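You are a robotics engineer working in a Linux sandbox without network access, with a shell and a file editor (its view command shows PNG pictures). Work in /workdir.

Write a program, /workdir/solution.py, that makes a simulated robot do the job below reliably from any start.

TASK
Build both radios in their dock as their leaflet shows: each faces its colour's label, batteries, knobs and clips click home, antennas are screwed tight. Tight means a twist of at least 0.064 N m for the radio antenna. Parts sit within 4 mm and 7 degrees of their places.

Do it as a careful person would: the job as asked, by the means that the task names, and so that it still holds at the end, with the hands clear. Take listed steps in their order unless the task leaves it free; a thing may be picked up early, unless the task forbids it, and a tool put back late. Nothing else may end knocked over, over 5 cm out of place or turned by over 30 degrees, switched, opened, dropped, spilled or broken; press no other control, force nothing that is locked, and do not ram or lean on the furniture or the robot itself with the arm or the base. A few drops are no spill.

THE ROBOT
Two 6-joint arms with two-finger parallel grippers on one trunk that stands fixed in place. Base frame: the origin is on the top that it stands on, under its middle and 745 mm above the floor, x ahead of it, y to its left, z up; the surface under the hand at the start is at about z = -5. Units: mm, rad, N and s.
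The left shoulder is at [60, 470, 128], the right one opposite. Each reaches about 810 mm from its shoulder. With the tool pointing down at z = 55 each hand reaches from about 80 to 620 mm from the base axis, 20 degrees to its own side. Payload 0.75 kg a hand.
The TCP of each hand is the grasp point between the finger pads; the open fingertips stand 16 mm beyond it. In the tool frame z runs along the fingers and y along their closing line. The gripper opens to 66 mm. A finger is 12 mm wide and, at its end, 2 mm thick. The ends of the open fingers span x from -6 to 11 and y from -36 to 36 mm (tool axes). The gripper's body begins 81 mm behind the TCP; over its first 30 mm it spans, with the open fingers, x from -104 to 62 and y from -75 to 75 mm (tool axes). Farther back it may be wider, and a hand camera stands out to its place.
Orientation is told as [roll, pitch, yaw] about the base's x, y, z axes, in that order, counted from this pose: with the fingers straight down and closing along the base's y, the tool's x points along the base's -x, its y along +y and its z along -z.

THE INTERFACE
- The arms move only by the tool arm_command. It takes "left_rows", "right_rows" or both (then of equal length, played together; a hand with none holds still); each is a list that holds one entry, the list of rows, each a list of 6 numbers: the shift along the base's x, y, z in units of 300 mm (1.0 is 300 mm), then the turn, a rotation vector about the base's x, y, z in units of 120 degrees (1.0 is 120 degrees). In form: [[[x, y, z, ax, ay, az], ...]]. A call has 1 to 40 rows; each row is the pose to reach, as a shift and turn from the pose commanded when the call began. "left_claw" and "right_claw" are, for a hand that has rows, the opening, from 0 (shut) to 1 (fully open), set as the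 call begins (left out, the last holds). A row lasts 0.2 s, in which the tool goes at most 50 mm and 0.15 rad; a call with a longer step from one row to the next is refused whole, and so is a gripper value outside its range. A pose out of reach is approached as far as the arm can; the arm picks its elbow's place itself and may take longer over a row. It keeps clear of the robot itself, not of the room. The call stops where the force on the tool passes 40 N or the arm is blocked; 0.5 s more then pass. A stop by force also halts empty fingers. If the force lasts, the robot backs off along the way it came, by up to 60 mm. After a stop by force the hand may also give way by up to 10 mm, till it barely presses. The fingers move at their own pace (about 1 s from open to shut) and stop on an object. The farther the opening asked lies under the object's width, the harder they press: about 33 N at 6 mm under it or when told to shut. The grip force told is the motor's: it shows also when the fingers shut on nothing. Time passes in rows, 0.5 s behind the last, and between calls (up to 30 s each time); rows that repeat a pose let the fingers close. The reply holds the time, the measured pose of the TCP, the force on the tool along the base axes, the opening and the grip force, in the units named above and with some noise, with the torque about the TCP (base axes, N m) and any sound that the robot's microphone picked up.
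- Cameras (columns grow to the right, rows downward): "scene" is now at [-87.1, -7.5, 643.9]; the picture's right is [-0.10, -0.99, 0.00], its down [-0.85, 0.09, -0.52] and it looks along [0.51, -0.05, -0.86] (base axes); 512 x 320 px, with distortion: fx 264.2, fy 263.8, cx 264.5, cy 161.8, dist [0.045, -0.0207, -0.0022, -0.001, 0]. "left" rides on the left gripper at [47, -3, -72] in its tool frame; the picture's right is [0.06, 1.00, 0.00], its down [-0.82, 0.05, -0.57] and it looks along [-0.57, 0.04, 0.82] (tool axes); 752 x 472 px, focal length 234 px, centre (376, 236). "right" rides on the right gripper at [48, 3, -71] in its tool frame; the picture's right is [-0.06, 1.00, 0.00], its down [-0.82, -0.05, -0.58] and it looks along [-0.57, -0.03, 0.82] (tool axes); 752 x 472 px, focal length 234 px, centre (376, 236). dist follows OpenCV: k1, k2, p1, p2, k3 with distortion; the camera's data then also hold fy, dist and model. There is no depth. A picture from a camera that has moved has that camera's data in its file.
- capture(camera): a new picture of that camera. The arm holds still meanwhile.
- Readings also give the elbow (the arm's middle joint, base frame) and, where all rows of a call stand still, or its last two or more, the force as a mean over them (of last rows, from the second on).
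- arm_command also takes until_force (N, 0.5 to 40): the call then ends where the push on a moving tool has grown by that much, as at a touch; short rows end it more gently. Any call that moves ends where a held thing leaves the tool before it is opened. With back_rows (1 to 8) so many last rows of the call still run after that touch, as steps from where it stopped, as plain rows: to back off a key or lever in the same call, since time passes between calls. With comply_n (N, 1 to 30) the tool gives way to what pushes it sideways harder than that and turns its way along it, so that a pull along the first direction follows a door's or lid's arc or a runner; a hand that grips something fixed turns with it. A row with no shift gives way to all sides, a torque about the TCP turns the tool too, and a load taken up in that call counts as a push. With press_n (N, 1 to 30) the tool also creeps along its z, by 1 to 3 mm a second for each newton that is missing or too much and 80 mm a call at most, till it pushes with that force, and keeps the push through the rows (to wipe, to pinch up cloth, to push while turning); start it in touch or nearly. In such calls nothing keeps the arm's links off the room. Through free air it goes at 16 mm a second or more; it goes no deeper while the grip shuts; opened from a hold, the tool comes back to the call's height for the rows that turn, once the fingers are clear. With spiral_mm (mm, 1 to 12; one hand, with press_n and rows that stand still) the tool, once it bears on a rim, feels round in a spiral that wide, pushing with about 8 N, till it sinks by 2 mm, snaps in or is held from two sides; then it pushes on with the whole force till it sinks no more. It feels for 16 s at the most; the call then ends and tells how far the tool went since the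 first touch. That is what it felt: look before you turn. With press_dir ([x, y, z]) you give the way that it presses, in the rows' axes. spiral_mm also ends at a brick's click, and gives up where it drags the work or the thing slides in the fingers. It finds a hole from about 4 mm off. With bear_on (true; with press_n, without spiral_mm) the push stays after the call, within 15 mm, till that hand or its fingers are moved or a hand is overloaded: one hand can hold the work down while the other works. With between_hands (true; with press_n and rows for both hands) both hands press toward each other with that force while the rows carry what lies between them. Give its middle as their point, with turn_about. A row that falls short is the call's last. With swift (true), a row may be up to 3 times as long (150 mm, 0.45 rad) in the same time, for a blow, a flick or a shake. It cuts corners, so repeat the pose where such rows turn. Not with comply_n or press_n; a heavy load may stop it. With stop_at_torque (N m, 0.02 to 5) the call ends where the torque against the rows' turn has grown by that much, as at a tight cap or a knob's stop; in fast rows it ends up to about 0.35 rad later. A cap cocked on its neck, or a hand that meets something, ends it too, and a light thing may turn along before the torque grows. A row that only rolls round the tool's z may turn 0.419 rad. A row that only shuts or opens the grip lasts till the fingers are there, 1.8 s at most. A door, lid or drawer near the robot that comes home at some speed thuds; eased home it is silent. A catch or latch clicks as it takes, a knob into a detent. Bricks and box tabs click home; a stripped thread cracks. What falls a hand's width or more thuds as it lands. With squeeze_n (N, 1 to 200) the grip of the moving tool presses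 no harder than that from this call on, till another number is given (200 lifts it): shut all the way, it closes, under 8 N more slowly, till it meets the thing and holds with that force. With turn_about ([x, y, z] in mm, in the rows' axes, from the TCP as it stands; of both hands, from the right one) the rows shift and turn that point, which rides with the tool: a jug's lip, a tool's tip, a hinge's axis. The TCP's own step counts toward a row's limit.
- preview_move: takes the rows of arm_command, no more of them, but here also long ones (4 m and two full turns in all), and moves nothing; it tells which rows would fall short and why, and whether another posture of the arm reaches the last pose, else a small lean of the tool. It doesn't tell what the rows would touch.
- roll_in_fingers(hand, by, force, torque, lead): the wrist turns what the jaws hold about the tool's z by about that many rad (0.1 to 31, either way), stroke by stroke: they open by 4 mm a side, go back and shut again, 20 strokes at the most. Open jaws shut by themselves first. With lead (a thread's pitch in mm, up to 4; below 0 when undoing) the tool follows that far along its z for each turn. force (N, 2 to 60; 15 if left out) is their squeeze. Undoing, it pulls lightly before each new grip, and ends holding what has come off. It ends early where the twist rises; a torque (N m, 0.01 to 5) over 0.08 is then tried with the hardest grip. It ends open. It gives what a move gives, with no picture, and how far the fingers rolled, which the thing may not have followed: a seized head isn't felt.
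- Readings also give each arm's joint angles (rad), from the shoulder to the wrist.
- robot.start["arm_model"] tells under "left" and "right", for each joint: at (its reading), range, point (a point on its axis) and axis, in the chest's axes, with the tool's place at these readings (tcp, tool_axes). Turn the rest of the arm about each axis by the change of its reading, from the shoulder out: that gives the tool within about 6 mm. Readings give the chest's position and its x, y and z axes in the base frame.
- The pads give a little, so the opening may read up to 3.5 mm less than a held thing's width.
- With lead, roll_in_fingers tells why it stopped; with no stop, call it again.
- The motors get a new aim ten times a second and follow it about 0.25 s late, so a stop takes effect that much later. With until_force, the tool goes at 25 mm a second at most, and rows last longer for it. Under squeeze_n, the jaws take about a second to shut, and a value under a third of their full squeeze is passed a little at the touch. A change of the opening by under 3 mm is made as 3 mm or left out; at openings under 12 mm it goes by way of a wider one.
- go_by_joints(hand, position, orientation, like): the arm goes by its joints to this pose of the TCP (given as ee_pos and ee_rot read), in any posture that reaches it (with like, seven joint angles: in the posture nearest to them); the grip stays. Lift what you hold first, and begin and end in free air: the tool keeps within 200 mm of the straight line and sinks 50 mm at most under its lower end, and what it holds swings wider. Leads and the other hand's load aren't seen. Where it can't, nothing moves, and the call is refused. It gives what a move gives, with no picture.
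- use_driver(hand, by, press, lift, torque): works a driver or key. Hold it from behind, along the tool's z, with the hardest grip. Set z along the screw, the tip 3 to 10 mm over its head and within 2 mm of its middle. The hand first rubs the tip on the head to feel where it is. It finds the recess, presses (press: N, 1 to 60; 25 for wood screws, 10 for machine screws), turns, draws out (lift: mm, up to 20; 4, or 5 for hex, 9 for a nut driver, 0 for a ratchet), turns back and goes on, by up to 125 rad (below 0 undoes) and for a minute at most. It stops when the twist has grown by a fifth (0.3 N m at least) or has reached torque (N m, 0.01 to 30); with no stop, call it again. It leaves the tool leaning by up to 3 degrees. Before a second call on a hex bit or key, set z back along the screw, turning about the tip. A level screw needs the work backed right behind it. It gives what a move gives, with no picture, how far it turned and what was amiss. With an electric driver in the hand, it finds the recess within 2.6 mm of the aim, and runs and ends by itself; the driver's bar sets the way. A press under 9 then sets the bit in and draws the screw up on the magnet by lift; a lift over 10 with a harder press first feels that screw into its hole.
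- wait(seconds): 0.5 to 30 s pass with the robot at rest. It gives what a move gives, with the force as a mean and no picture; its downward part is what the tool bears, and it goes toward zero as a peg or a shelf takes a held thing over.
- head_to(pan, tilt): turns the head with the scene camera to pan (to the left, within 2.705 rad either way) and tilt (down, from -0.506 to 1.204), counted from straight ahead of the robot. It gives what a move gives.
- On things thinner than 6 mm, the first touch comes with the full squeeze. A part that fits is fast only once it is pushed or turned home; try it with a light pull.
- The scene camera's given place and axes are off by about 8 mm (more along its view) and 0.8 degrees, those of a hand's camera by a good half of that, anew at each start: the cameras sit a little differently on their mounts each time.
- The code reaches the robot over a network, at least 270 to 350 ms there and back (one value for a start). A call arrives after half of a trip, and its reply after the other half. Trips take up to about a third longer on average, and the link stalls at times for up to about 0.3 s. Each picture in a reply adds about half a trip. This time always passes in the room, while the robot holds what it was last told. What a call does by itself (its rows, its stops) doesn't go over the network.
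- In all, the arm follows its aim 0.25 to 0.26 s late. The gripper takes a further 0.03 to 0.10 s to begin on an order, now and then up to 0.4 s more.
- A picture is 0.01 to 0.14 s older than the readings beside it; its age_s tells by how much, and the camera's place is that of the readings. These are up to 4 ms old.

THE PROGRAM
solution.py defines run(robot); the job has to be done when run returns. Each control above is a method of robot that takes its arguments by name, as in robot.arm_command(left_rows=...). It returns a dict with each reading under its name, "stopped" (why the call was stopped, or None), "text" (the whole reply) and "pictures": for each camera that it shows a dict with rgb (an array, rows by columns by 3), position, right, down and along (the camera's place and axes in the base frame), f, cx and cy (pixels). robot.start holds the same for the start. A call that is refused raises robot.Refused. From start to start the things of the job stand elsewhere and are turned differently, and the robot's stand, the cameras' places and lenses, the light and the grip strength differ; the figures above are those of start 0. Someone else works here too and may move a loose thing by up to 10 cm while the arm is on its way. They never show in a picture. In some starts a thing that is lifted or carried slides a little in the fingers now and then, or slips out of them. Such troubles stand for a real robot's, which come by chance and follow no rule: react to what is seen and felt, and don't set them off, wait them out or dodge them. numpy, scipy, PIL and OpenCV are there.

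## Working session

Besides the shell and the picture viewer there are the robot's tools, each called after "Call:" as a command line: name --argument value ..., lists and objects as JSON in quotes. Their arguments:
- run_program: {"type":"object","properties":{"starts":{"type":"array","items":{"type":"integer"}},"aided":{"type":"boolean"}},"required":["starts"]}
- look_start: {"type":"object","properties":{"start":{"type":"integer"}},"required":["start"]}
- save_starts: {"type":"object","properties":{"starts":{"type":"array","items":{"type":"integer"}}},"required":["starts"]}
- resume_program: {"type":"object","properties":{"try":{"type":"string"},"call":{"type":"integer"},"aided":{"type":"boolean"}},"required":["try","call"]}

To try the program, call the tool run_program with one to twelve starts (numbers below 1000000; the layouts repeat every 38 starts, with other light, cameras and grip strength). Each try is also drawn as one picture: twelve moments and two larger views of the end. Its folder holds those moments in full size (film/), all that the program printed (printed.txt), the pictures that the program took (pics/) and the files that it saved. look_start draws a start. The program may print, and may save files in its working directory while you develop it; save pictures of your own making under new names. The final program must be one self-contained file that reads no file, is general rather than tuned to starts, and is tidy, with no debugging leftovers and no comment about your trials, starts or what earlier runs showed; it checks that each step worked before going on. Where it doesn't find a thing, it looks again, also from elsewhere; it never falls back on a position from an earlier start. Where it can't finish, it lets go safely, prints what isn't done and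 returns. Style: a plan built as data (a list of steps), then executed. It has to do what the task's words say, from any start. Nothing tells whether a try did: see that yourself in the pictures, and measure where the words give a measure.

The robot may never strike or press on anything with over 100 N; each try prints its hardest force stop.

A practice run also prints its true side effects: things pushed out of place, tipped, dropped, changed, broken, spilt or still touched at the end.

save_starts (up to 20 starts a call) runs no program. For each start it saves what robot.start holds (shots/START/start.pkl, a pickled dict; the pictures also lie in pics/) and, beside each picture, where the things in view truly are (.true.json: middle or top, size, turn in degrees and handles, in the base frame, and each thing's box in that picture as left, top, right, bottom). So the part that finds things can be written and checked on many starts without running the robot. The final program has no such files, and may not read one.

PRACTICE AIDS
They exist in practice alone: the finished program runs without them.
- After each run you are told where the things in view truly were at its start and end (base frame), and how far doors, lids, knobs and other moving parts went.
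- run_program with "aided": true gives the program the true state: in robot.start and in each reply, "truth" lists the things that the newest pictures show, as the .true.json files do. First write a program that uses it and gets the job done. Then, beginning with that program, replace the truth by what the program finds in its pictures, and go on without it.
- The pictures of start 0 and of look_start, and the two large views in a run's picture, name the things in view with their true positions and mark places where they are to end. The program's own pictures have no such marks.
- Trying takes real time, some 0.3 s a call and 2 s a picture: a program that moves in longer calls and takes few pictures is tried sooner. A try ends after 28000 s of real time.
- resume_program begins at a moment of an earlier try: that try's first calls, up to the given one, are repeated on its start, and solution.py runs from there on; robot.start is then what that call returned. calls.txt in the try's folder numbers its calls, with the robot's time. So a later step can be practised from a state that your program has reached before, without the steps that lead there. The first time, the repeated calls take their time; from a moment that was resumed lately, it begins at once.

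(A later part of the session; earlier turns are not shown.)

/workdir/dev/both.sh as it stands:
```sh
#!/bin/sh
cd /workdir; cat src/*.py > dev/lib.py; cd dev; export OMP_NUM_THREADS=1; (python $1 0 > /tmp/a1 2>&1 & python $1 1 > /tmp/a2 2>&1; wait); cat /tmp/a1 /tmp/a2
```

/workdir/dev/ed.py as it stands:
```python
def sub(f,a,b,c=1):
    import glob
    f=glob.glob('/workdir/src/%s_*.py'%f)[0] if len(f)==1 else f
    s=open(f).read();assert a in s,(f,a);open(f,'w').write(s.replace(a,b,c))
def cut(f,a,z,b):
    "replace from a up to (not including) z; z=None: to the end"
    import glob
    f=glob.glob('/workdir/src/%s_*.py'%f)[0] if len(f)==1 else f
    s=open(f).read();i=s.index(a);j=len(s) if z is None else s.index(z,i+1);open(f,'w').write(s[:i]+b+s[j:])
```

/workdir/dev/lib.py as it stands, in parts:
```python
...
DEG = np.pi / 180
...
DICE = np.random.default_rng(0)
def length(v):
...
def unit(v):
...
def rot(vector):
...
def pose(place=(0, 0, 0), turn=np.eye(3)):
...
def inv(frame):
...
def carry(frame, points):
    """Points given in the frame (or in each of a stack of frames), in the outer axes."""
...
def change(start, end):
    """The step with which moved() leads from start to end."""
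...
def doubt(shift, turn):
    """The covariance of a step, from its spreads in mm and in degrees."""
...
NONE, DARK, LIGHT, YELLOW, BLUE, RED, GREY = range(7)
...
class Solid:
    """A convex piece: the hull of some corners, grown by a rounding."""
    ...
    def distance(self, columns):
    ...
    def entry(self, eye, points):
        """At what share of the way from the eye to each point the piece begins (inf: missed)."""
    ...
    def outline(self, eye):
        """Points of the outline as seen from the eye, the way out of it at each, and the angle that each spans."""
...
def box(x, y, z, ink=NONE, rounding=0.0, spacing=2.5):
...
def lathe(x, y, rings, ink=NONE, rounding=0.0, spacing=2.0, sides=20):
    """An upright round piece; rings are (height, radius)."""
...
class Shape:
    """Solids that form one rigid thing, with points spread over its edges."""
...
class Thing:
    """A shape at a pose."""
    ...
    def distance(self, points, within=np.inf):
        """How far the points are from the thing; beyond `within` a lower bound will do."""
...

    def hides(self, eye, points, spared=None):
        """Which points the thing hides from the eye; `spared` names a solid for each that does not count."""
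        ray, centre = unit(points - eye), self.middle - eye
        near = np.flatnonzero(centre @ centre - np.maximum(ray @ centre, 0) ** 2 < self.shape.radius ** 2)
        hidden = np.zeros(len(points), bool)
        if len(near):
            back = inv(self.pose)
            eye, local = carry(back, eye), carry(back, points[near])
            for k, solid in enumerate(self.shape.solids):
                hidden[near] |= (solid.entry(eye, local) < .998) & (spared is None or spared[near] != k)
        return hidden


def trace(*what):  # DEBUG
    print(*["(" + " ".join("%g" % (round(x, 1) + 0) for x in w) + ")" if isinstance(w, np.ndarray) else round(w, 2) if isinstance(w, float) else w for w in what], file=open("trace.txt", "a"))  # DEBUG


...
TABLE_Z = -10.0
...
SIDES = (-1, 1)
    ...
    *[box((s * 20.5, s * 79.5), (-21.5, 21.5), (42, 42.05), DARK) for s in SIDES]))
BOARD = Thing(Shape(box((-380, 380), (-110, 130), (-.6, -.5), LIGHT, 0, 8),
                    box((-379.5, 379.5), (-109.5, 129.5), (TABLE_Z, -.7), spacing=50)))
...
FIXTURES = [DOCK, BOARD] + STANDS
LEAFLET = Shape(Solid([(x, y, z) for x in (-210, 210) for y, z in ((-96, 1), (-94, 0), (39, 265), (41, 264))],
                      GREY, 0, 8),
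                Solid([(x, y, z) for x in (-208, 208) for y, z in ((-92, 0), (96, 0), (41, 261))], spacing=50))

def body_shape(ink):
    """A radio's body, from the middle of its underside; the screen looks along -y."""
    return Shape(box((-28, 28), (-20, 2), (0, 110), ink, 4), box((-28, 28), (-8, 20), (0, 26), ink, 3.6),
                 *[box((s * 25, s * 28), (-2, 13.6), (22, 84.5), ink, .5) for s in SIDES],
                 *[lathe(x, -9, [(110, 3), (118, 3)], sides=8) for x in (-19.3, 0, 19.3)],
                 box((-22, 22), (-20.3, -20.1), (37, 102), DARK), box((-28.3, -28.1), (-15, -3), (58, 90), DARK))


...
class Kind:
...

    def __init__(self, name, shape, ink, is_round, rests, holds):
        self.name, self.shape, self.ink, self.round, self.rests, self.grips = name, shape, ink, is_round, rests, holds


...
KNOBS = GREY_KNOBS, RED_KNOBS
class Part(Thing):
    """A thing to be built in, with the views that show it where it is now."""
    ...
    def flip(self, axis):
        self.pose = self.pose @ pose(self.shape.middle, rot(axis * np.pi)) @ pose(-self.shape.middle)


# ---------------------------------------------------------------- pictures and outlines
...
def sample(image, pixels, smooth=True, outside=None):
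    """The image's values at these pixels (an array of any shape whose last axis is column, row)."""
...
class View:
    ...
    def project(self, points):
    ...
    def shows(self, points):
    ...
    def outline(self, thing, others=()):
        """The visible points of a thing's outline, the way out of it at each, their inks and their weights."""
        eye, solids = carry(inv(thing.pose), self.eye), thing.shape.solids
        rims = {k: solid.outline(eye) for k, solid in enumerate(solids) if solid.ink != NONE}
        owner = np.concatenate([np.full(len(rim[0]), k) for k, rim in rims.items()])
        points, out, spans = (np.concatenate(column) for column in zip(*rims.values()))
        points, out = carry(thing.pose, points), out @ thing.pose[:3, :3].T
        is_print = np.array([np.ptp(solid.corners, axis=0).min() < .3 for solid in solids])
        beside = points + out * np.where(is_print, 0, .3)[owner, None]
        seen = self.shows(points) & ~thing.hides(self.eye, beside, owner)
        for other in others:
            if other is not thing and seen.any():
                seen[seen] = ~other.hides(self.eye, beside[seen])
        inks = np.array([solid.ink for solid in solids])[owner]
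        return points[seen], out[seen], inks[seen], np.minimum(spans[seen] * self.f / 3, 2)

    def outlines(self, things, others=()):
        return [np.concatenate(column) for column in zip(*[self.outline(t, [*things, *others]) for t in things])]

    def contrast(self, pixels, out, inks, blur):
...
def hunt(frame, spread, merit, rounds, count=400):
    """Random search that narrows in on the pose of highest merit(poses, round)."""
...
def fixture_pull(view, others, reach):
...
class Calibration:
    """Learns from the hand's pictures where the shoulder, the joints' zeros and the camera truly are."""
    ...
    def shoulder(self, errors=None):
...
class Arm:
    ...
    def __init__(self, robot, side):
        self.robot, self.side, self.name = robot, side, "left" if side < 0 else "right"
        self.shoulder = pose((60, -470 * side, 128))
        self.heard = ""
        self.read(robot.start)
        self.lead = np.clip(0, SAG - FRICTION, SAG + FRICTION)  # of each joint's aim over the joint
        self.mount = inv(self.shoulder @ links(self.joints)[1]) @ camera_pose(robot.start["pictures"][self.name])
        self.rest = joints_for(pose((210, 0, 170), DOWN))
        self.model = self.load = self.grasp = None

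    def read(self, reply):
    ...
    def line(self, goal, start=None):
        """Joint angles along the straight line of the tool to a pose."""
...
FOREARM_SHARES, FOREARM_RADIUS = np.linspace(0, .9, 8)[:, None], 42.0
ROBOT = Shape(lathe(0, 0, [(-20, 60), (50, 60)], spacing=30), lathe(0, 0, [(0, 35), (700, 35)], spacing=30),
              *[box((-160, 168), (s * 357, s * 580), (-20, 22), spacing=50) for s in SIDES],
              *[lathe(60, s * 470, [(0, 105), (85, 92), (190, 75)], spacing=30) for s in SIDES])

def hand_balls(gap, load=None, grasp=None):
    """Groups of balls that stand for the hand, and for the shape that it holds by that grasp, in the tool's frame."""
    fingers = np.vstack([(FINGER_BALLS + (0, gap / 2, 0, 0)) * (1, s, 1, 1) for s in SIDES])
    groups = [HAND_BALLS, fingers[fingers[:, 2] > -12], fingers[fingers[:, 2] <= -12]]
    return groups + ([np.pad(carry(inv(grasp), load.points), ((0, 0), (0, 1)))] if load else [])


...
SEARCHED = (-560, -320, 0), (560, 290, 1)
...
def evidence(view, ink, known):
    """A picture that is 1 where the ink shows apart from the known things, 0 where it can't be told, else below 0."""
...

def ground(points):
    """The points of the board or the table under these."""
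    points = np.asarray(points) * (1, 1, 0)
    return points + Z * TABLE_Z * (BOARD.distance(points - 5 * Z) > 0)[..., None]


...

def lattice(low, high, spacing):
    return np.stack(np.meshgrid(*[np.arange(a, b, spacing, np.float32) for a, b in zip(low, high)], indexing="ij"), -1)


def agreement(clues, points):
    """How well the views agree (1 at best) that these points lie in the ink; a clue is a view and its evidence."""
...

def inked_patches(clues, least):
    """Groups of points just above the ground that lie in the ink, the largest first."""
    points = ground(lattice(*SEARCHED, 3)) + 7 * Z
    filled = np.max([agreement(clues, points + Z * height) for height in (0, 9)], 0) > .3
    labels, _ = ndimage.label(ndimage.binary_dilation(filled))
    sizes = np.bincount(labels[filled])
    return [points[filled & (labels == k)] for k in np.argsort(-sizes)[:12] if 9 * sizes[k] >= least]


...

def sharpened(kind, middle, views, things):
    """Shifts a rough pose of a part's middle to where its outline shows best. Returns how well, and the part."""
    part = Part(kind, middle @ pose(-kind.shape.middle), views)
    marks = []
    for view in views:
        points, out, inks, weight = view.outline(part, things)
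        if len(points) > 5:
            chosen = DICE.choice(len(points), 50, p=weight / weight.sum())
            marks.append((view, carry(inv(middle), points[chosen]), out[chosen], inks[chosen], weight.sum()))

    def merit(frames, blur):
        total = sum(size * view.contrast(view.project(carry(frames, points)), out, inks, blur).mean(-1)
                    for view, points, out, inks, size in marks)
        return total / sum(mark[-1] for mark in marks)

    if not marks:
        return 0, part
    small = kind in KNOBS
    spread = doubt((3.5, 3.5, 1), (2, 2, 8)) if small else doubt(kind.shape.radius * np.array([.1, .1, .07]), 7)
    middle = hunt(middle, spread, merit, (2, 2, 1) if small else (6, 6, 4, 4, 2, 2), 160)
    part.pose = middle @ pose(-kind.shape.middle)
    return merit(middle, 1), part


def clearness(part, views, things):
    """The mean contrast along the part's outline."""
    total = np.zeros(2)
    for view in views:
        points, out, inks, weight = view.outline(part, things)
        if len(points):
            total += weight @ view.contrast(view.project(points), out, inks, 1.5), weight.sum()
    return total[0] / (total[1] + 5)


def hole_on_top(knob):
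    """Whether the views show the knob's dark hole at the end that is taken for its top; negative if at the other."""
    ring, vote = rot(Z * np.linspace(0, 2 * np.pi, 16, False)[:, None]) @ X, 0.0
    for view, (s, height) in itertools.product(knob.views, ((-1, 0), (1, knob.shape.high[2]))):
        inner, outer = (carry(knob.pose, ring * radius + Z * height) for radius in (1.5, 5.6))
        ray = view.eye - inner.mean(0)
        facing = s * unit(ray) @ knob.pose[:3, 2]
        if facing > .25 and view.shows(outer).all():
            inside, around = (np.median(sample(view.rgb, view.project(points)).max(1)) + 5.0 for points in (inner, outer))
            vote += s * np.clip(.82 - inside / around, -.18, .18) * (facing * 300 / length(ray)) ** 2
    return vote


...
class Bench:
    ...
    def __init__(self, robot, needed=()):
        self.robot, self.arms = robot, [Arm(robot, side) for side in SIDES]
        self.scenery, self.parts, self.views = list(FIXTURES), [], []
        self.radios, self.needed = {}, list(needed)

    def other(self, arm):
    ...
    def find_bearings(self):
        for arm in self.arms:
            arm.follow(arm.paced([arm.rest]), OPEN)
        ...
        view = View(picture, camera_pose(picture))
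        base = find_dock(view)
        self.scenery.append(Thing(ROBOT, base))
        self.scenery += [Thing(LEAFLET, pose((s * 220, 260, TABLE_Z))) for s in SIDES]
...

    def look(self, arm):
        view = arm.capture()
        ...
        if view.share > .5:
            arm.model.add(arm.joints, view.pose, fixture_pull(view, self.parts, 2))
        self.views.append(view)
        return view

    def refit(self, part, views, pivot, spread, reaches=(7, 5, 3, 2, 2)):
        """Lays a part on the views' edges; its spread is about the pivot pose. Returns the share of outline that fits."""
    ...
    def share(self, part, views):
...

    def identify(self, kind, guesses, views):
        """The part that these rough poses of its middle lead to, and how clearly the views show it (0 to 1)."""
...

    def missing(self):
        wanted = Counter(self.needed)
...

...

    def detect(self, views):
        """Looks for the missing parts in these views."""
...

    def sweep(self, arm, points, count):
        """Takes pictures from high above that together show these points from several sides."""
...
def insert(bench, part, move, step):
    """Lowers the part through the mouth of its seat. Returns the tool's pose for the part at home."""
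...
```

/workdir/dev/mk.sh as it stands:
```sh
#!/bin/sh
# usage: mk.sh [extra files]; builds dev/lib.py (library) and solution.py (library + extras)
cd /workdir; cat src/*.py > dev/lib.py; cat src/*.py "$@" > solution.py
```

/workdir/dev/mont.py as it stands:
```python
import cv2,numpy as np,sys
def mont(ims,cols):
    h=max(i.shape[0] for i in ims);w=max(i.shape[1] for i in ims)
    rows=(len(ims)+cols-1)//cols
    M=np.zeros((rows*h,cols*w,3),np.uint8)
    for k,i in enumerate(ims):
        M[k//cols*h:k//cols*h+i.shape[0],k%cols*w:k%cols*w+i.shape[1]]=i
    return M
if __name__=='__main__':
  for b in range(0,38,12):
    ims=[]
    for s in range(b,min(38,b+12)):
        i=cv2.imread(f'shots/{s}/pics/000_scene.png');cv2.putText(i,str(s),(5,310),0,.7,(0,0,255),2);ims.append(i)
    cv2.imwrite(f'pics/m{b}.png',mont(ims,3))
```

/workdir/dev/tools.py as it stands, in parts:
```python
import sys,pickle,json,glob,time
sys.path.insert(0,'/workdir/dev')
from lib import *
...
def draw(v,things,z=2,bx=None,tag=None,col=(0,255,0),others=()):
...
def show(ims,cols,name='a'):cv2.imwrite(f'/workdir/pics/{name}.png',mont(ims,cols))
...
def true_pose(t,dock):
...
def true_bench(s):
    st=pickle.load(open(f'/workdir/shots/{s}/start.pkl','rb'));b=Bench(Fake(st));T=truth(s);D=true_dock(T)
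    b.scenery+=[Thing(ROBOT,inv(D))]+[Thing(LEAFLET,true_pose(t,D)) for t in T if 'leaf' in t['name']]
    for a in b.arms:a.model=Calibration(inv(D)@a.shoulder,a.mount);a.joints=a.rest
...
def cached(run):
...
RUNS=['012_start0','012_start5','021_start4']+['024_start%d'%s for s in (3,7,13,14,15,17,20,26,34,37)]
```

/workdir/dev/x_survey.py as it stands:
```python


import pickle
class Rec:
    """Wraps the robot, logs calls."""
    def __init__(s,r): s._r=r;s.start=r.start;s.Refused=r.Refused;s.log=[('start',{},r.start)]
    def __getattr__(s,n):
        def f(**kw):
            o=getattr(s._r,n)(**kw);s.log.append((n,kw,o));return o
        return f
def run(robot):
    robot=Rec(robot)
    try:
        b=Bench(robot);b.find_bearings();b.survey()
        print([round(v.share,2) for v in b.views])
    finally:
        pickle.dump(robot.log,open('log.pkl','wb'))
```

View /workdir/pics/a.png

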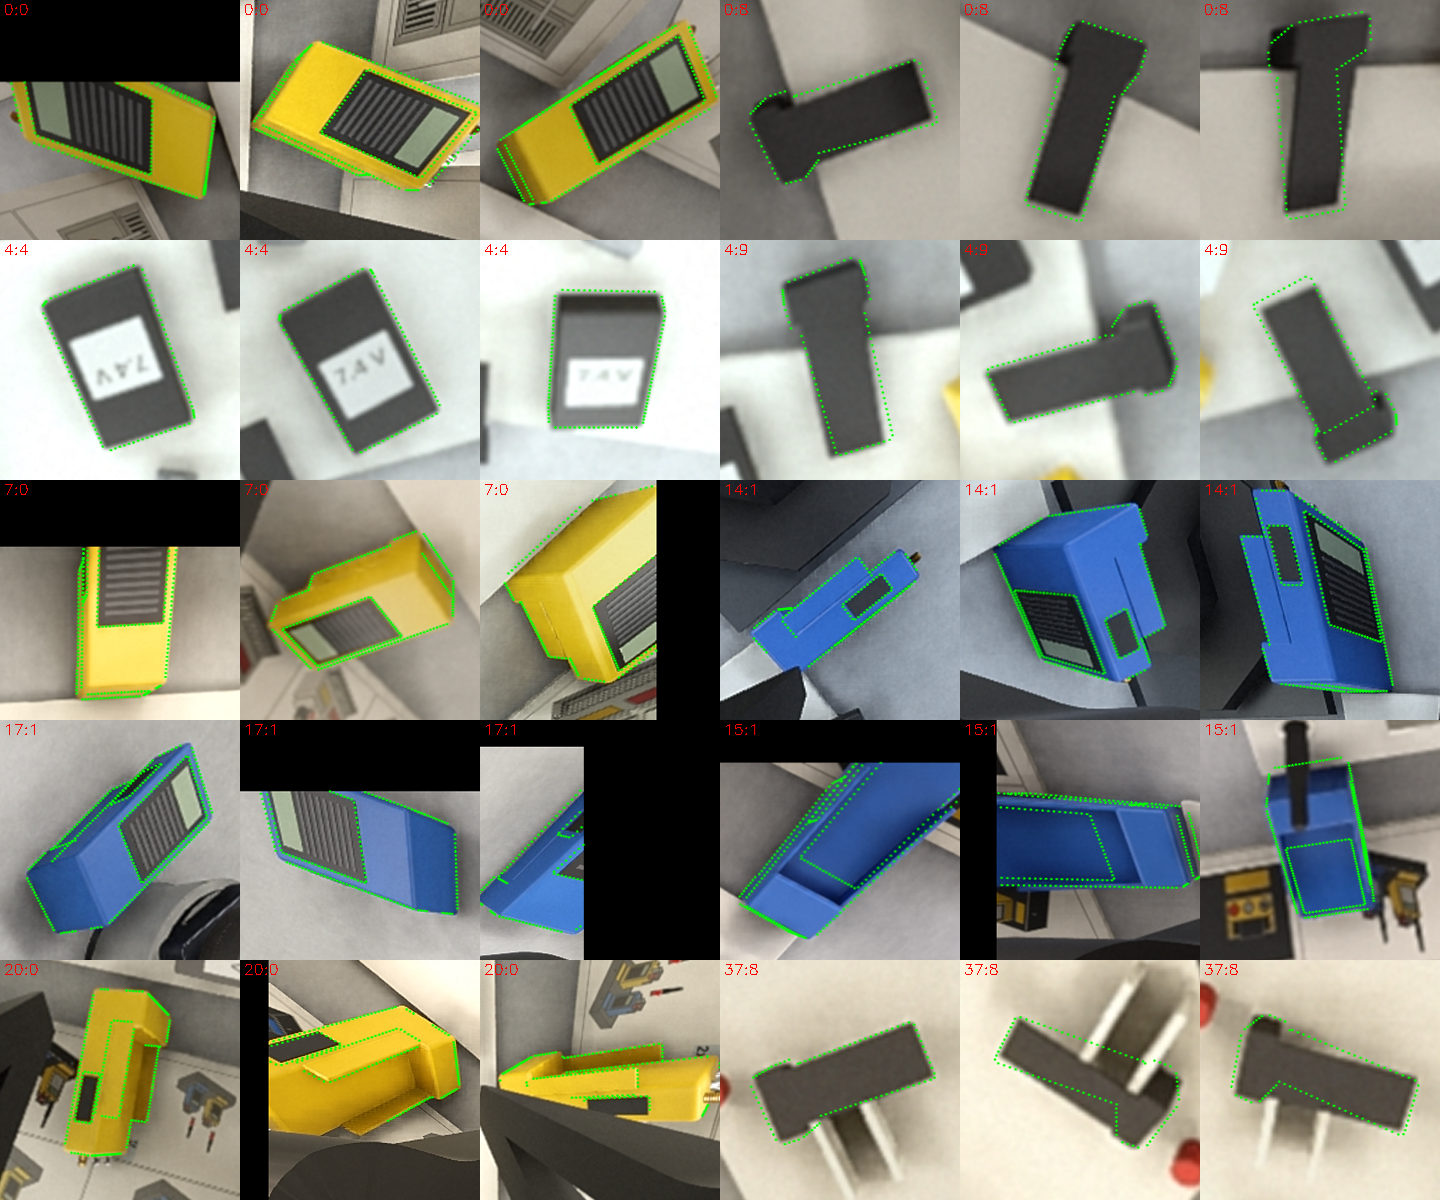

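```bash
cd /workdir/dev && cat > /tmp/e1.py <<'EOF'
import sys;sys.path.insert(0,'/workdir/dev')
from ed import *
cut('a','    def hides','def trace','''    def hides(self, eye, points, depths=None):
        """Which points the thing hides from the eye; depths[k] tells up to what share of the way solid k counts."""
        ray, centre = unit(points - eye), self.middle - eye
        near = np.flatnonzero(centre @ centre - np.maximum(ray @ centre, 0) ** 2 < self.shape.radius ** 2)
        hidden = np.zeros(len(points), bool)
        if len(near):
            back = inv(self.pose)
            eye, local = carry(back, eye), carry(back, points[near])
            for k, solid in enumerate(self.shape.solids):
                hidden[near] |= solid.entry(eye, local) < (.998 if depths is None else depths[k, near])
        return hidden


''')
cut('c','        is_print = np.array','        for other in others:','''        inks = np.array([solid.ink for solid in solids])
        is_print = np.array([np.ptp(solid.corners, axis=0).min() < .3 for solid in solids])[owner]
        beside = points + out * np.where(is_print, 0, .3)[:, None]
        depths = np.where((inks[:, None] == inks[owner]) & ~is_print, 9, .998) * (np.arange(len(solids))[:, None] != owner)
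        seen = self.shows(points) & ~thing.hides(self.eye, beside, depths)
''')
sub('c','''        inks = np.array([solid.ink for solid in solids])[owner]
        return points[seen], out[seen], inks[seen],''','''        return points[seen], out[seen], inks[owner[seen]],''')
cut('f','def ground','def lattice','''def ground_under(points):
    """The height of the board or the table under these points."""
    return np.where((np.abs(points - BOARD.shape.middle) < BOARD.shape.high - BOARD.shape.middle)[..., :2].all(-1), 0, TABLE_Z)


def resting(shape, turns, spots):
    """The poses in which the shape, so turned, rests with its middle over these spots."""
    frames = pose((spots - turns @ shape.middle) * (1, 1, 0), turns)
    points = carry(frames, shape.points)
    return pose(Z * (ground_under(points) - points[..., 2]).max(-1, keepdims=True)) @ frames


''')
cut('f','def inked_patches','def sharpened','''def inked_patches(clues):
    """Groups of points of the ground, 3 mm apart, above which the ink shows; the largest first."""
    points = lattice(*SEARCHED, 3)
    points[..., 2] = ground_under(points)
    filled = np.max([agreement(clues, points + Z * height) for height in (7, 16, 32)], 0) > .3
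    labels, _ = ndimage.label(ndimage.binary_dilation(filled))
    sizes = np.bincount(labels[filled])
    return [points[filled & (labels == k)] for k in np.argsort(-sizes)[:14] if sizes[k] > 6]


def tilts_of(kind):
    """Turns, in degrees, by which a part may lie, and how unlikely each is."""
    if kind.round:
        return [(X * 0, 0), (X * 90, 0), (X * 60, .1)] + ([] if kind in KNOBS else [(X * 105, .1), (X * 30, .1)])
    return ([(X * tilt, 0) for tilt in {*kind.rests, 0, 90, 180}] + [(Y * 90, 0), (Y * -90, 0)]
            + [(axis * tilt, .1) for axis in (X, Y) for tilt in (-140, -110, -70, -45, -20, 20, 40, 60, 110, 140)])


def rough_poses(kind, patch, clues, count):
    """Poses of a part's middle, resting on the patch, in which the part lies best within its ink."""
    shape, found = kind.shape, []
    low, high = patch.min(0) - shape.radius * np.array([1.6, 1.6, .1]), patch.max(0) + 1.8 * shape.radius
    spacing = max(shape.radius / 20, np.prod(high - low) ** (1 / 3) / 60)
    volume = np.pad(agreement(clues, lattice(low, high, spacing)), 1, constant_values=-2)
    points = .95 * (DICE.permutation(shape.points)[:80] - shape.middle)
    for (tilt, penalty), heading in itertools.product(tilts_of(kind), range(0, 360, 15)):
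        if kind.round and heading >= (1 if tilt[0] == 0 else 180 if kind in KNOBS and tilt[0] == 90 else 360):
            continue
        turn, spots = rot(Z * heading * DEG) @ rot(tilt * DEG), DICE.choice(patch, 50)
        for scatter in (.3, .12, .04):
            spots = spots + DICE.normal(size=(50, 3)) * (1, 1, 0) * scatter * shape.radius
            placed = spots[:, None] + points @ turn.T
            placed[..., 2] += (ground_under(placed) - placed[..., 2]).max(1, keepdims=True) + 1
            cells = np.clip(((placed - low) / spacing + 1.5).astype(int), 0, np.array(volume.shape) - 1)
            merits = volume[cells[..., 0], cells[..., 1], cells[..., 2]].mean(1)
            spots = spots[merits.argmax()]
            if merits.max() < -.6:
                break
        found.append((merits.max() - penalty, turn, spots))
    found.sort(key=lambda one: -one[0])
    chosen = []
    for merit, turn, spot in found:
        frame = resting(shape, turn, spot) @ pose(shape.middle)
        if merit < max(-.1, found[0][0] - .6) or len(chosen) == count:
            break
        if all(length(change(frame, other)[3:]) > 32 * DEG for other in chosen):
            chosen.append(frame)
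    return chosen


''')
cut('f','def clearness','def hole_on_top','''def clearness(part, things):
    """The contrast along the part's outline, summed over its views, and how much outline there is."""
    total = np.zeros(2)
    for view in part.views:
        points, out, inks, weight = view.outline(part, things)
        if len(points):
            total += weight @ view.contrast(view.project(points), out, inks, 1.5), weight.sum()
    return total


''')
cut('g','    def identify','    def missing','''    def identify(self, kind, middles, views):
        """The part that these rough poses of its middle lead to, and how clearly the views show it (0 to 1)."""
        things = self.things()
        guesses = sorted((sharpened(kind, middle, views[:5], things) for middle in middles), key=lambda guess: -guess[0])
        parts = [part for merit, part in guesses[:3] if merit > .1]
        if not parts:
            return 0, None
        if not kind.round:
            parts += [Part(kind, parts[0].pose, views).flip(axis) for axis in (X, Y, Z)]
        for part in parts:
            self.refit(part, views, pose(part.middle), doubt(2, 1.5 if kind in KNOBS else 5), (5, 4, 3, 3, 2, 2))
        part = max(parts, key=lambda part: clearness(part, things) @ (1, -.4))
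        contrast, amount = clearness(part, things)
        return contrast / (amount + part.shape.radius / 2), part

''')
sub('b','''pose(-self.shape.middle)
''','''pose(-self.shape.middle)
        return self
''')
cut('g','    def detect','    def sweep','''    def has_room(self, part):
        points = carry(part.pose, part.shape.points)
        return all(np.mean(thing.distance(points) < -2) < .2 and part.distance(thing.middle) > 0 for thing in self.things(part))

    def find_by_ink(self, ink, views):
        """Guesses, each a score and a part, at the missing parts of this ink."""
        clues = [(view, evidence(view, ink, self.things())) for view in views]
        for patch in inked_patches(clues):
            def worth(clue):
                told = sample(clue[1], clue[0].project(patch + 15 * Z), True, 0) != 0
                return told.mean() / length(clue[0].eye - patch.mean(0)) ** 2

            near, guesses = sorted(clues, key=worth, reverse=True)[:8], [(0, None)]
            for kind in self.missing():
                if kind.ink == ink and 9 * len(patch) > kind.footprint / 3 and guesses[-1][0] < .7:
                    guesses.append(self.identify(kind, rough_poses(kind, patch, near, 10), [view for view, _ in near[:6]]))
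            yield max(guesses, key=lambda guess: guess[0])

    def detect(self, views):
        """Looks for the missing parts in these views; clear finds are taken first, as they may hide others."""
        for ink, least in itertools.product((YELLOW, BLUE, RED, DARK), (.65, .55, .4)):
            if any(kind.ink == ink for kind in self.missing()):
                for score, part in self.find_by_ink(ink, views):
                    if part:  # DEBUG
                        part.score = score, self.share(part, part.views)  # DEBUG
                        trace("  guess", part)  # DEBUG
                    if score > least and self.has_room(part):
                        self.parts.append(part.flip(X) if part.kind in KNOBS and hole_on_top(part) > 0 else part)

''')
sub('b','''is_round, rests, holds
''','''is_round, rests, holds
        self.footprint = np.prod(sorted(shape.high - shape.low)[:2])
''')
EOF
python /tmp/e1.py; TL=1 sh both.sh t_det.py
```

```text
0 ye 75/84 !e1 a154|bl 76/99 !e1 a10|re 71/99|re 66/97|ba 83/98|ba 81/98|cl 79/94|cl 86/99 MISSING gr an REJ an 81/96|an 81/96 47s
4 ye 66/89|bl 59/88|re 66/92|re 63/97|ba 83/96|cl 74/94|cl 83/100 MISSING ba gr an REJ ba 82/98|ba 82/98 55s
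7 ye 69/96 !e3 a178|bl 67/86|re 75/94|re 73/82|ba 85/97|ba 86/95|cl 77/99|cl 84/99 MISSING gr an REJ an 80/95|an 80/94 35s
14 ye 74/94|bl 72/88 !e1 a94|re 73/99|re 73/97|ba 82/98 !e1 a10|ba 86/99|cl 68/67 !e1 a12|cl 79/99|an 51/70 !e244 a89 MISSING gr an REJ an 81/96|an 81/96 38s
17 ye 68/92 !e3 a0|bl 60/80 !e2 a169|re 69/99|re 65/96|ba 80/98|ba 82/98|cl 75/92|cl 83/97 MISSING gr an REJ an 82/96|an 82/96 39s
26 ye 66/90|bl 61/92|re 73/93|re 69/91|ba 76/96|cl 76/97|cl 73/92|ba 56/81 MISSING gr an REJ an 80/94|an 80/93 79s
37 ye 69/93|bl 67/89|re 67/96|re 68/89|ba 85/99|ba 83/97|cl 69/93|cl 74/96 !e2 a9 MISSING gr an REJ an 81/96|an 80/95 41s
5 ye 66/85|bl 68/94|re 75/85 !e2 a30|re 69/94|cl 66/68 !e9 a114|ba 78/86|cl 82/95|ba 70/83 !e6 a180|an 57/87 !e279 a89|an 44/96 !e323 a89 MISSING gr REJ an 80/87|an 80/86 34s
3 ye 66/87|bl 61/91|re 65/97|re 70/89|ba 76/97 !e2 a16|ba 71/98|cl 79/98|cl 77/95|an 56/67 !e191 a83 MISSING gr an REJ an 79/91|an 79/91 51s
13 ye 68/93|bl 66/94|re 74/98 !e3 a2|re 70/98|ba 87/98|ba 67/85|cl 78/98|cl 81/98|an 42/55 !e306 a88 MISSING gr an REJ an 77/97|an 77/97 38s
15 ye 78/83|bl 67/78|re 70/90|re 72/98|ba 69/86|ba 69/84|cl 84/100|cl 66/87 MISSING gr an REJ an 80/93|an 80/93 73s
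20 ye 72/89 !e2 a56|bl 73/93|re 69/99|re 68/70|ba 90/99|ba 68/89|cl 81/98|cl 80/98|an 40/56 !e220 a90|an 43/61 !e254 a87 MISSING gr REJ an 80/97|an 80/96 37s
34 ye 74/94|bl 64/92|re 74/93|re 62/85|ba 72/95 !e1 a13|ba 80/96|cl 74/97|cl 84/99 MISSING gr an REJ an 77/97|an 77/97 52s
```

```bash
cd /workdir/dev && cat > t_r.py <<'EOF'
from tools import *
ims=[]
for run in RUNS:
    b=cached(run)
    for v in b.views:
        for a in b.arms:
            S=a.model.shoulder()@pose((0,0,-128));c=carry(S,(40,0,60));u=v.project(c[None])[0]
            if v.shows(c[None])[0] and length(v.eye-c)<380 and 100<u[0]<650 and 60<u[1]<400: ims.append((length(v.eye-c),run,v,S))
ims.sort(key=lambda i:i[0]);print(len(ims))
o=[]
for d,run,v,S in ims[:6]:
    im=cv2.convertScaleAbs(v.rgb[...,::-1],alpha=1.6)
    R=cached(run).scenery[len(FIXTURES)]
    for s in ROBOT.solids:
        P=carry(R.pose,s.corners);h=ConvexHull(P)
        for i,j in itertools.combinations(range(len(P)),2):
            if abs(P[i,2]-P[j,2])<1 and (length(P[i]-P[j])<40 or len(P)==8 and length(P[i]-P[j])<340) and ((P[[i,j]]-v.eye)@v.pose[:3,2]>20).all():
                q=v.project(P[[i,j]]).astype(int);cv2.line(im,tuple(q[0]),tuple(q[1]),(0,255,0),1)
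    o.append(im)
show(o,2)
EOF
python t_r.py
```

```text
21
```

View /workdir/pics/a.png

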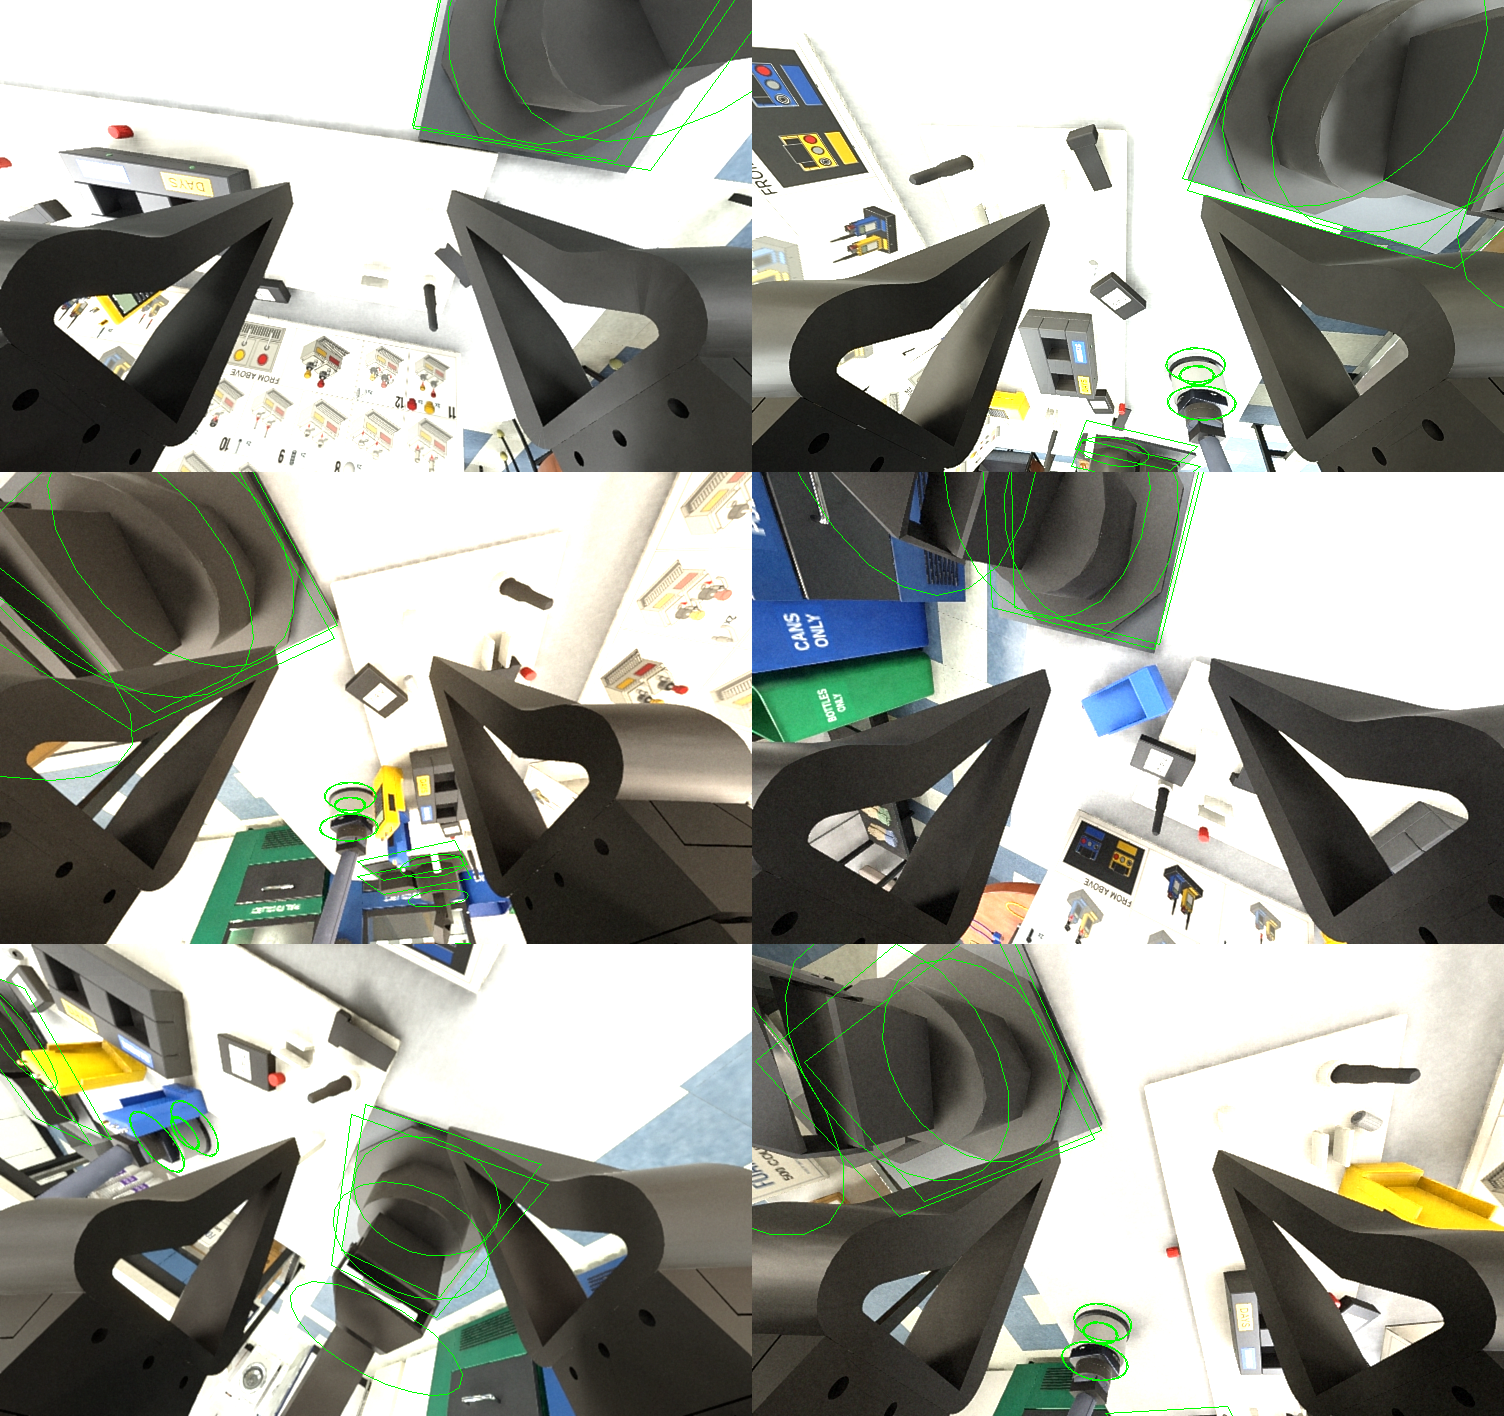

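```bash
cd /workdir/dev && cat > /tmp/e1.py <<'EOF'
import sys;sys.path.insert(0,'/workdir/dev')
from ed import *
cut('e','ROBOT = Shape','def hand_balls','''TRUNK = Shape(lathe(0, 0, [(-20, 58), (50, 58)], spacing=30), lathe(0, 0, [(0, 35), (700, 35)], spacing=30))
ARM_BASE = Shape(box((-200, 104), (-104, 104), (-150, -107), spacing=50),
                 *[lathe(0, 0, [(-128, radius), (top, radius)], spacing=30) for top, radius in ((-98, 104), (-47, 78), (50, 58))])


''')
cut('g','        self.scenery.append(Thing(ROBOT','    def look','''        self.scenery.append(Thing(TRUNK, base))
        self.scenery += [find_leaflet(view, side) for side in SIDES]
        for arm in self.arms:
            arm.model = Calibration(base @ arm.shoulder, arm.mount)
            arm.base = Thing(ARM_BASE, arm.model.shoulder())
            self.scenery.append(arm.base)
        self.scene = view  # DEBUG

''')
sub('g','''fixture_pull(view, self.parts, 2))
''','''fixture_pull(view, self.parts, 2))
            arm.base.pose = arm.model.shoulder()
''')
sub('d','self.model = self.load = self.grasp = None','self.model = self.base = self.load = self.grasp = None')
cut('g','    def has_room','    def find_by_ink','''    def has_room(self, part):
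        points = carry(part.pose, part.shape.points)
        return (all(np.mean(thing.distance(points) < -2) < .2 for thing in self.things(part))
                and all(part.distance(other.middle) > 0 < other.distance(part.middle) for other in self.parts if other is not part))

''')
open('/workdir/src/f_finding.py','a').write('''

def find_leaflet(view, side):
    """The leaflet that stands behind the board on this side."""
    leaflet = Thing(LEAFLET, pose((side * 240, 290, TABLE_Z)))
    points, out, inks, _ = view.outline(leaflet)
    points = carry(inv(leaflet.pose), points)

    def merit(frames, blur):
        return view.contrast(view.project(carry(frames, points)), out, inks, blur).mean(-1)

    leaflet.pose = hunt(leaflet.pose, doubt((50, 30, 0), (0, 0, 6)), merit, (2, 2, 1, 1), 2000)
    return leaflet
''')
sub('/workdir/dev/tools.py','[Thing(ROBOT,inv(D))]','[Thing(TRUNK,inv(D))]+[Thing(ARM_BASE,inv(D)@a.shoulder) for a in b.arms]')
EOF
python /tmp/e1.py; cd ..; sh dev/mk.sh dev/x_survey.py; cd dev; rm /tmp/bench_*; python - <<'EOF'
import re
s=open('t_r.py').read()
s=s.replace('R=cached(run).scenery[len(FIXTURES)]','R=Thing(ARM_BASE,S@pose((0,0,128)))').replace('ROBOT','ARM_BASE').replace('ims[:6]','ims[1:5]')
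open('t_r.py','w').write(s)
EOF
python t_r.py; cat > t_l.py <<'EOF'
from tools import *
ims=[]
for run in RUNS:
    b=cached(run);L=[t for t in b.scenery if t.shape is LEAFLET];T=sorted([true_pose(t,b.D) for t in b.truth if 'leaf' in t['name']],key=lambda p:p[0,3])
    print(run,[(change(t,l.pose)*[1,1,1,57,57,57])[[0,1,5]].round() for l,t in zip(L,T)])
    ims.append(draw(b.scene,[Thing(LEAFLET,t) for t in T],1,(0,0,512,200)))
show(ims[:9],3,'b')
EOF
python t_l.py
```

```text
21
012_start0 [array([ 35., -29.,  -0.]), array([-54., -19.,  -1.])]
012_start5 [array([-1.,  4.,  0.]), array([-90., -30.,  -1.])]
021_start4 [array([-1., -6., -3.]), array([-105.,   21.,   11.])]
024_start3 [array([-0., 14.,  2.]), array([-1., 20., -1.])]
024_start7 [array([ 8., 20.,  0.]), array([-34.,   6.,  -0.])]
024_start13 [array([-41.,  10.,   1.]), array([ 6., 20., -0.])]
024_start14 [array([-0.,  5.,  0.]), array([-81., -24.,  -2.])]
024_start15 [array([-3., 17.,  0.]), array([ 5., 21., -1.])]
024_start17 [array([-3., 14.,  1.]), array([ 4., 34., -4.])]
024_start20 [array([21.,  5., -1.]), array([-26.,  12.,   3.])]
024_start26 [array([19.,  4., -0.]), array([-33.,   5.,  -0.])]
024_start34 [array([-1., 15.,  2.]), array([-7., 15.,  3.])]
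024_start37 [array([ 1.,  5., -0.]), array([-6., 11.,  3.])]
```

View /workdir/pics/a.png

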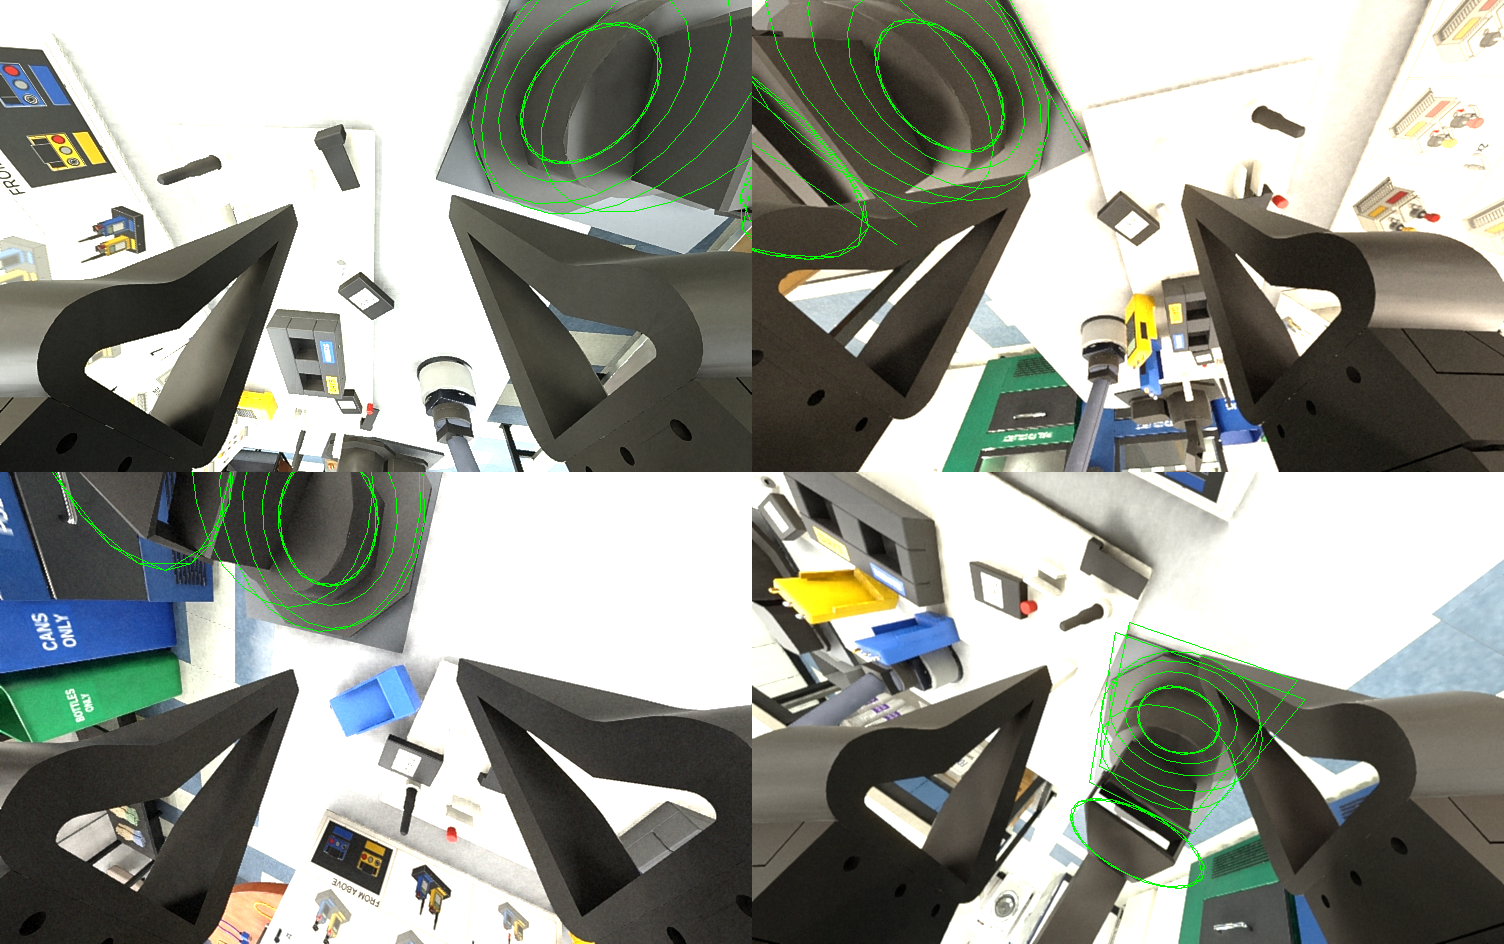

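View /workdir/pics/b.png

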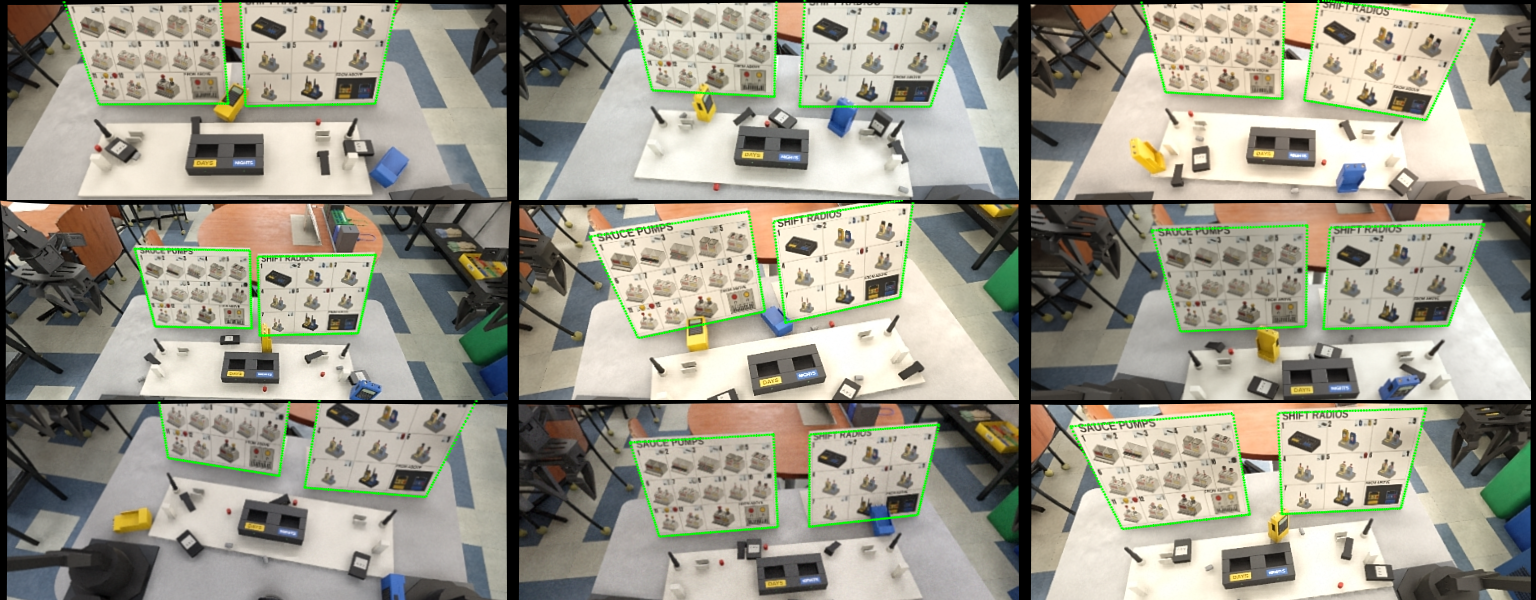

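```bash
cd /workdir/dev && cat > /tmp/e1.py <<'EOF'
import sys;sys.path.insert(0,'/workdir/dev')
from ed import *
sub('b','''                      GREY, 0, 8),''','''                      LIGHT, 0, 8),''')
cut('f','def find_leaflet',None,'''def place_leaflet(leaflet, views, spread):
    """Moves a leaflet to where the views show its bright margin against something darker."""
    border = np.vstack([np.linspace(a, b, 30) for a, b in zip(SHEET, np.roll(SHEET, 1, 0))]).reshape(4, 30, 3)
    inward = unit(SHEET.mean(0) - border.mean(1))[:, None]
    points = (border + inward * np.array([3, 6, -5, -12])[:, None, None, None]).reshape(-1, 3)
    lights = [np.where(view.blind, np.nan, np.log(view.rgb.mean(2) + 15)).astype(np.float32) for view in views]

    def merit(frames, _):
        total = 0
        for view, light in zip(views, lights):
            tones = sample(light, view.project(carry(frames, points)), True, np.nan).reshape(len(frames), 4, -1)
            total += np.nansum(np.clip(tones[:, :2].min(1) - tones[:, 2:].max(1), -.03, .1), 1)
        return total

    found = [hunt(leaflet.pose, spread, merit, range(4), 2400 // len(views)) for _ in range(3)]
    leaflet.pose = found[np.argmax(merit(np.array(found), 0))]
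''')
cut('b','LEAFLET = ','def body_shape','''SHEET = np.array([(-210, -96, 1), (210, -96, 1), (210, 39, 265), (-210, 39, 265)], float)
LEAFLET = Shape(Solid([*SHEET, (-210, 96, 0), (210, 96, 0)], spacing=50))


''')
sub('g','''        self.scenery += [find_leaflet(view, side) for side in SIDES]
''','''        for leaflet in self.leaflets:
            place_leaflet(leaflet, [view], doubt((50, 30, 0), (0, 0, 6)))
''')
sub('g','''        self.scenery, self.parts, self.views = list(FIXTURES), [], []
''','''        self.leaflets = [Thing(LEAFLET, pose((side * 240, 290, TABLE_Z))) for side in SIDES]
        self.scenery, self.parts, self.views = FIXTURES + self.leaflets, [], []
''')
sub('/workdir/dev/tools.py',"+[Thing(LEAFLET,true_pose(t,D)) for t in T if 'leaf' in t['name']]","\n    for l,t in zip(b.leaflets,[t for t in T if 'leaf' in t['name']]):l.pose=true_pose(t,D)")
EOF
python /tmp/e1.py; cd ..; sh dev/mk.sh dev/x_survey.py; cd dev; rm /tmp/bench_*; cat > t_l.py <<'EOF'
from tools import *
for run in RUNS[int(sys.argv[1])::2]:
    b=cached(run);L=b.leaflets;T=sorted([true_pose(t,b.D) for t in b.truth if 'leaf' in t['name']],key=lambda p:p[0,3])
    print(run,*[(change(t,l.pose)*[1,1,1,57,57,57])[[0,1,5]].round() for l,t in zip(L,T)],end=' -> ');t0=time.time()
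    for l in L:place_leaflet(l,[b.scene]+sorted(b.views,key=lambda v:-v.shows(carry(l.pose,LEAFLET.points)).sum())[:7],doubt((8,8,0),(0,0,1.5)))
    print(*[(change(t,l.pose)*[1,1,1,57,57,57])[[0,1,5]].round() for l,t in zip(L,T)],round(time.time()-t0,1))
EOF
sh both.sh t_l.py
```

```text
012_start0 [-3.  8.  0.] [ 2.  6. -0.] -> [-1.  3. -0.] [-0.  3.  0.] 1.2
021_start4 [-0.  6.  0.] [2. 7. 1.] -> [0. 5. 1.] [-0.  4.  0.] 1.2
024_start7 [-3. 12. -0.] [-1. 10. -2.] -> [-2. 10.  0.] [ 2.  7. -0.] 1.1
024_start14 [-2.  6.  1.] [-47.   1.   0.] -> [-1.  7.  0.] [-4.  5. -0.] 1.1
024_start17 [-1.  9. -0.] [20. 12. -2.] -> [-0.  4. -1.] [1. 6. 0.] 1.2
024_start26 [-2.  5. -0.] [-28.   6.  -1.] -> [-2.  4. -0.] [-29.   6.  -0.] 1.1
024_start37 [-7.  6. -1.] [-11.   6.   1.] -> [-3.  4. -0.] [-0.  2. -0.] 1.2
012_start5 [-3.  6.  0.] [-86.   3.  -1.] -> [-1.  2. -0.] [-86.  -1.  -0.] 1.2
024_start3 [-2.  9. -0.] [-1.  8. -0.] -> [-1.  7. -0.] [1. 7. 0.] 1.2
024_start13 [71. 11. -1.] [-8. 17. -2.] -> [65.  9.  0.] [0. 5. 1.] 1.1
024_start15 [-2.  9.  0.] [ 2. 11. -2.] -> [-1.  3. -0.] [ 2.  3. -0.] 1.1
024_start20 [51.  8. -0.] [152.   3.  -3.] -> [72.  4. -0.] [155.  -0.  -2.] 1.2
024_start34 [-2. 11.  0.] [ 1.  8. -0.] -> [-2.  6.  1.] [-1.  3.  1.] 1.2
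```

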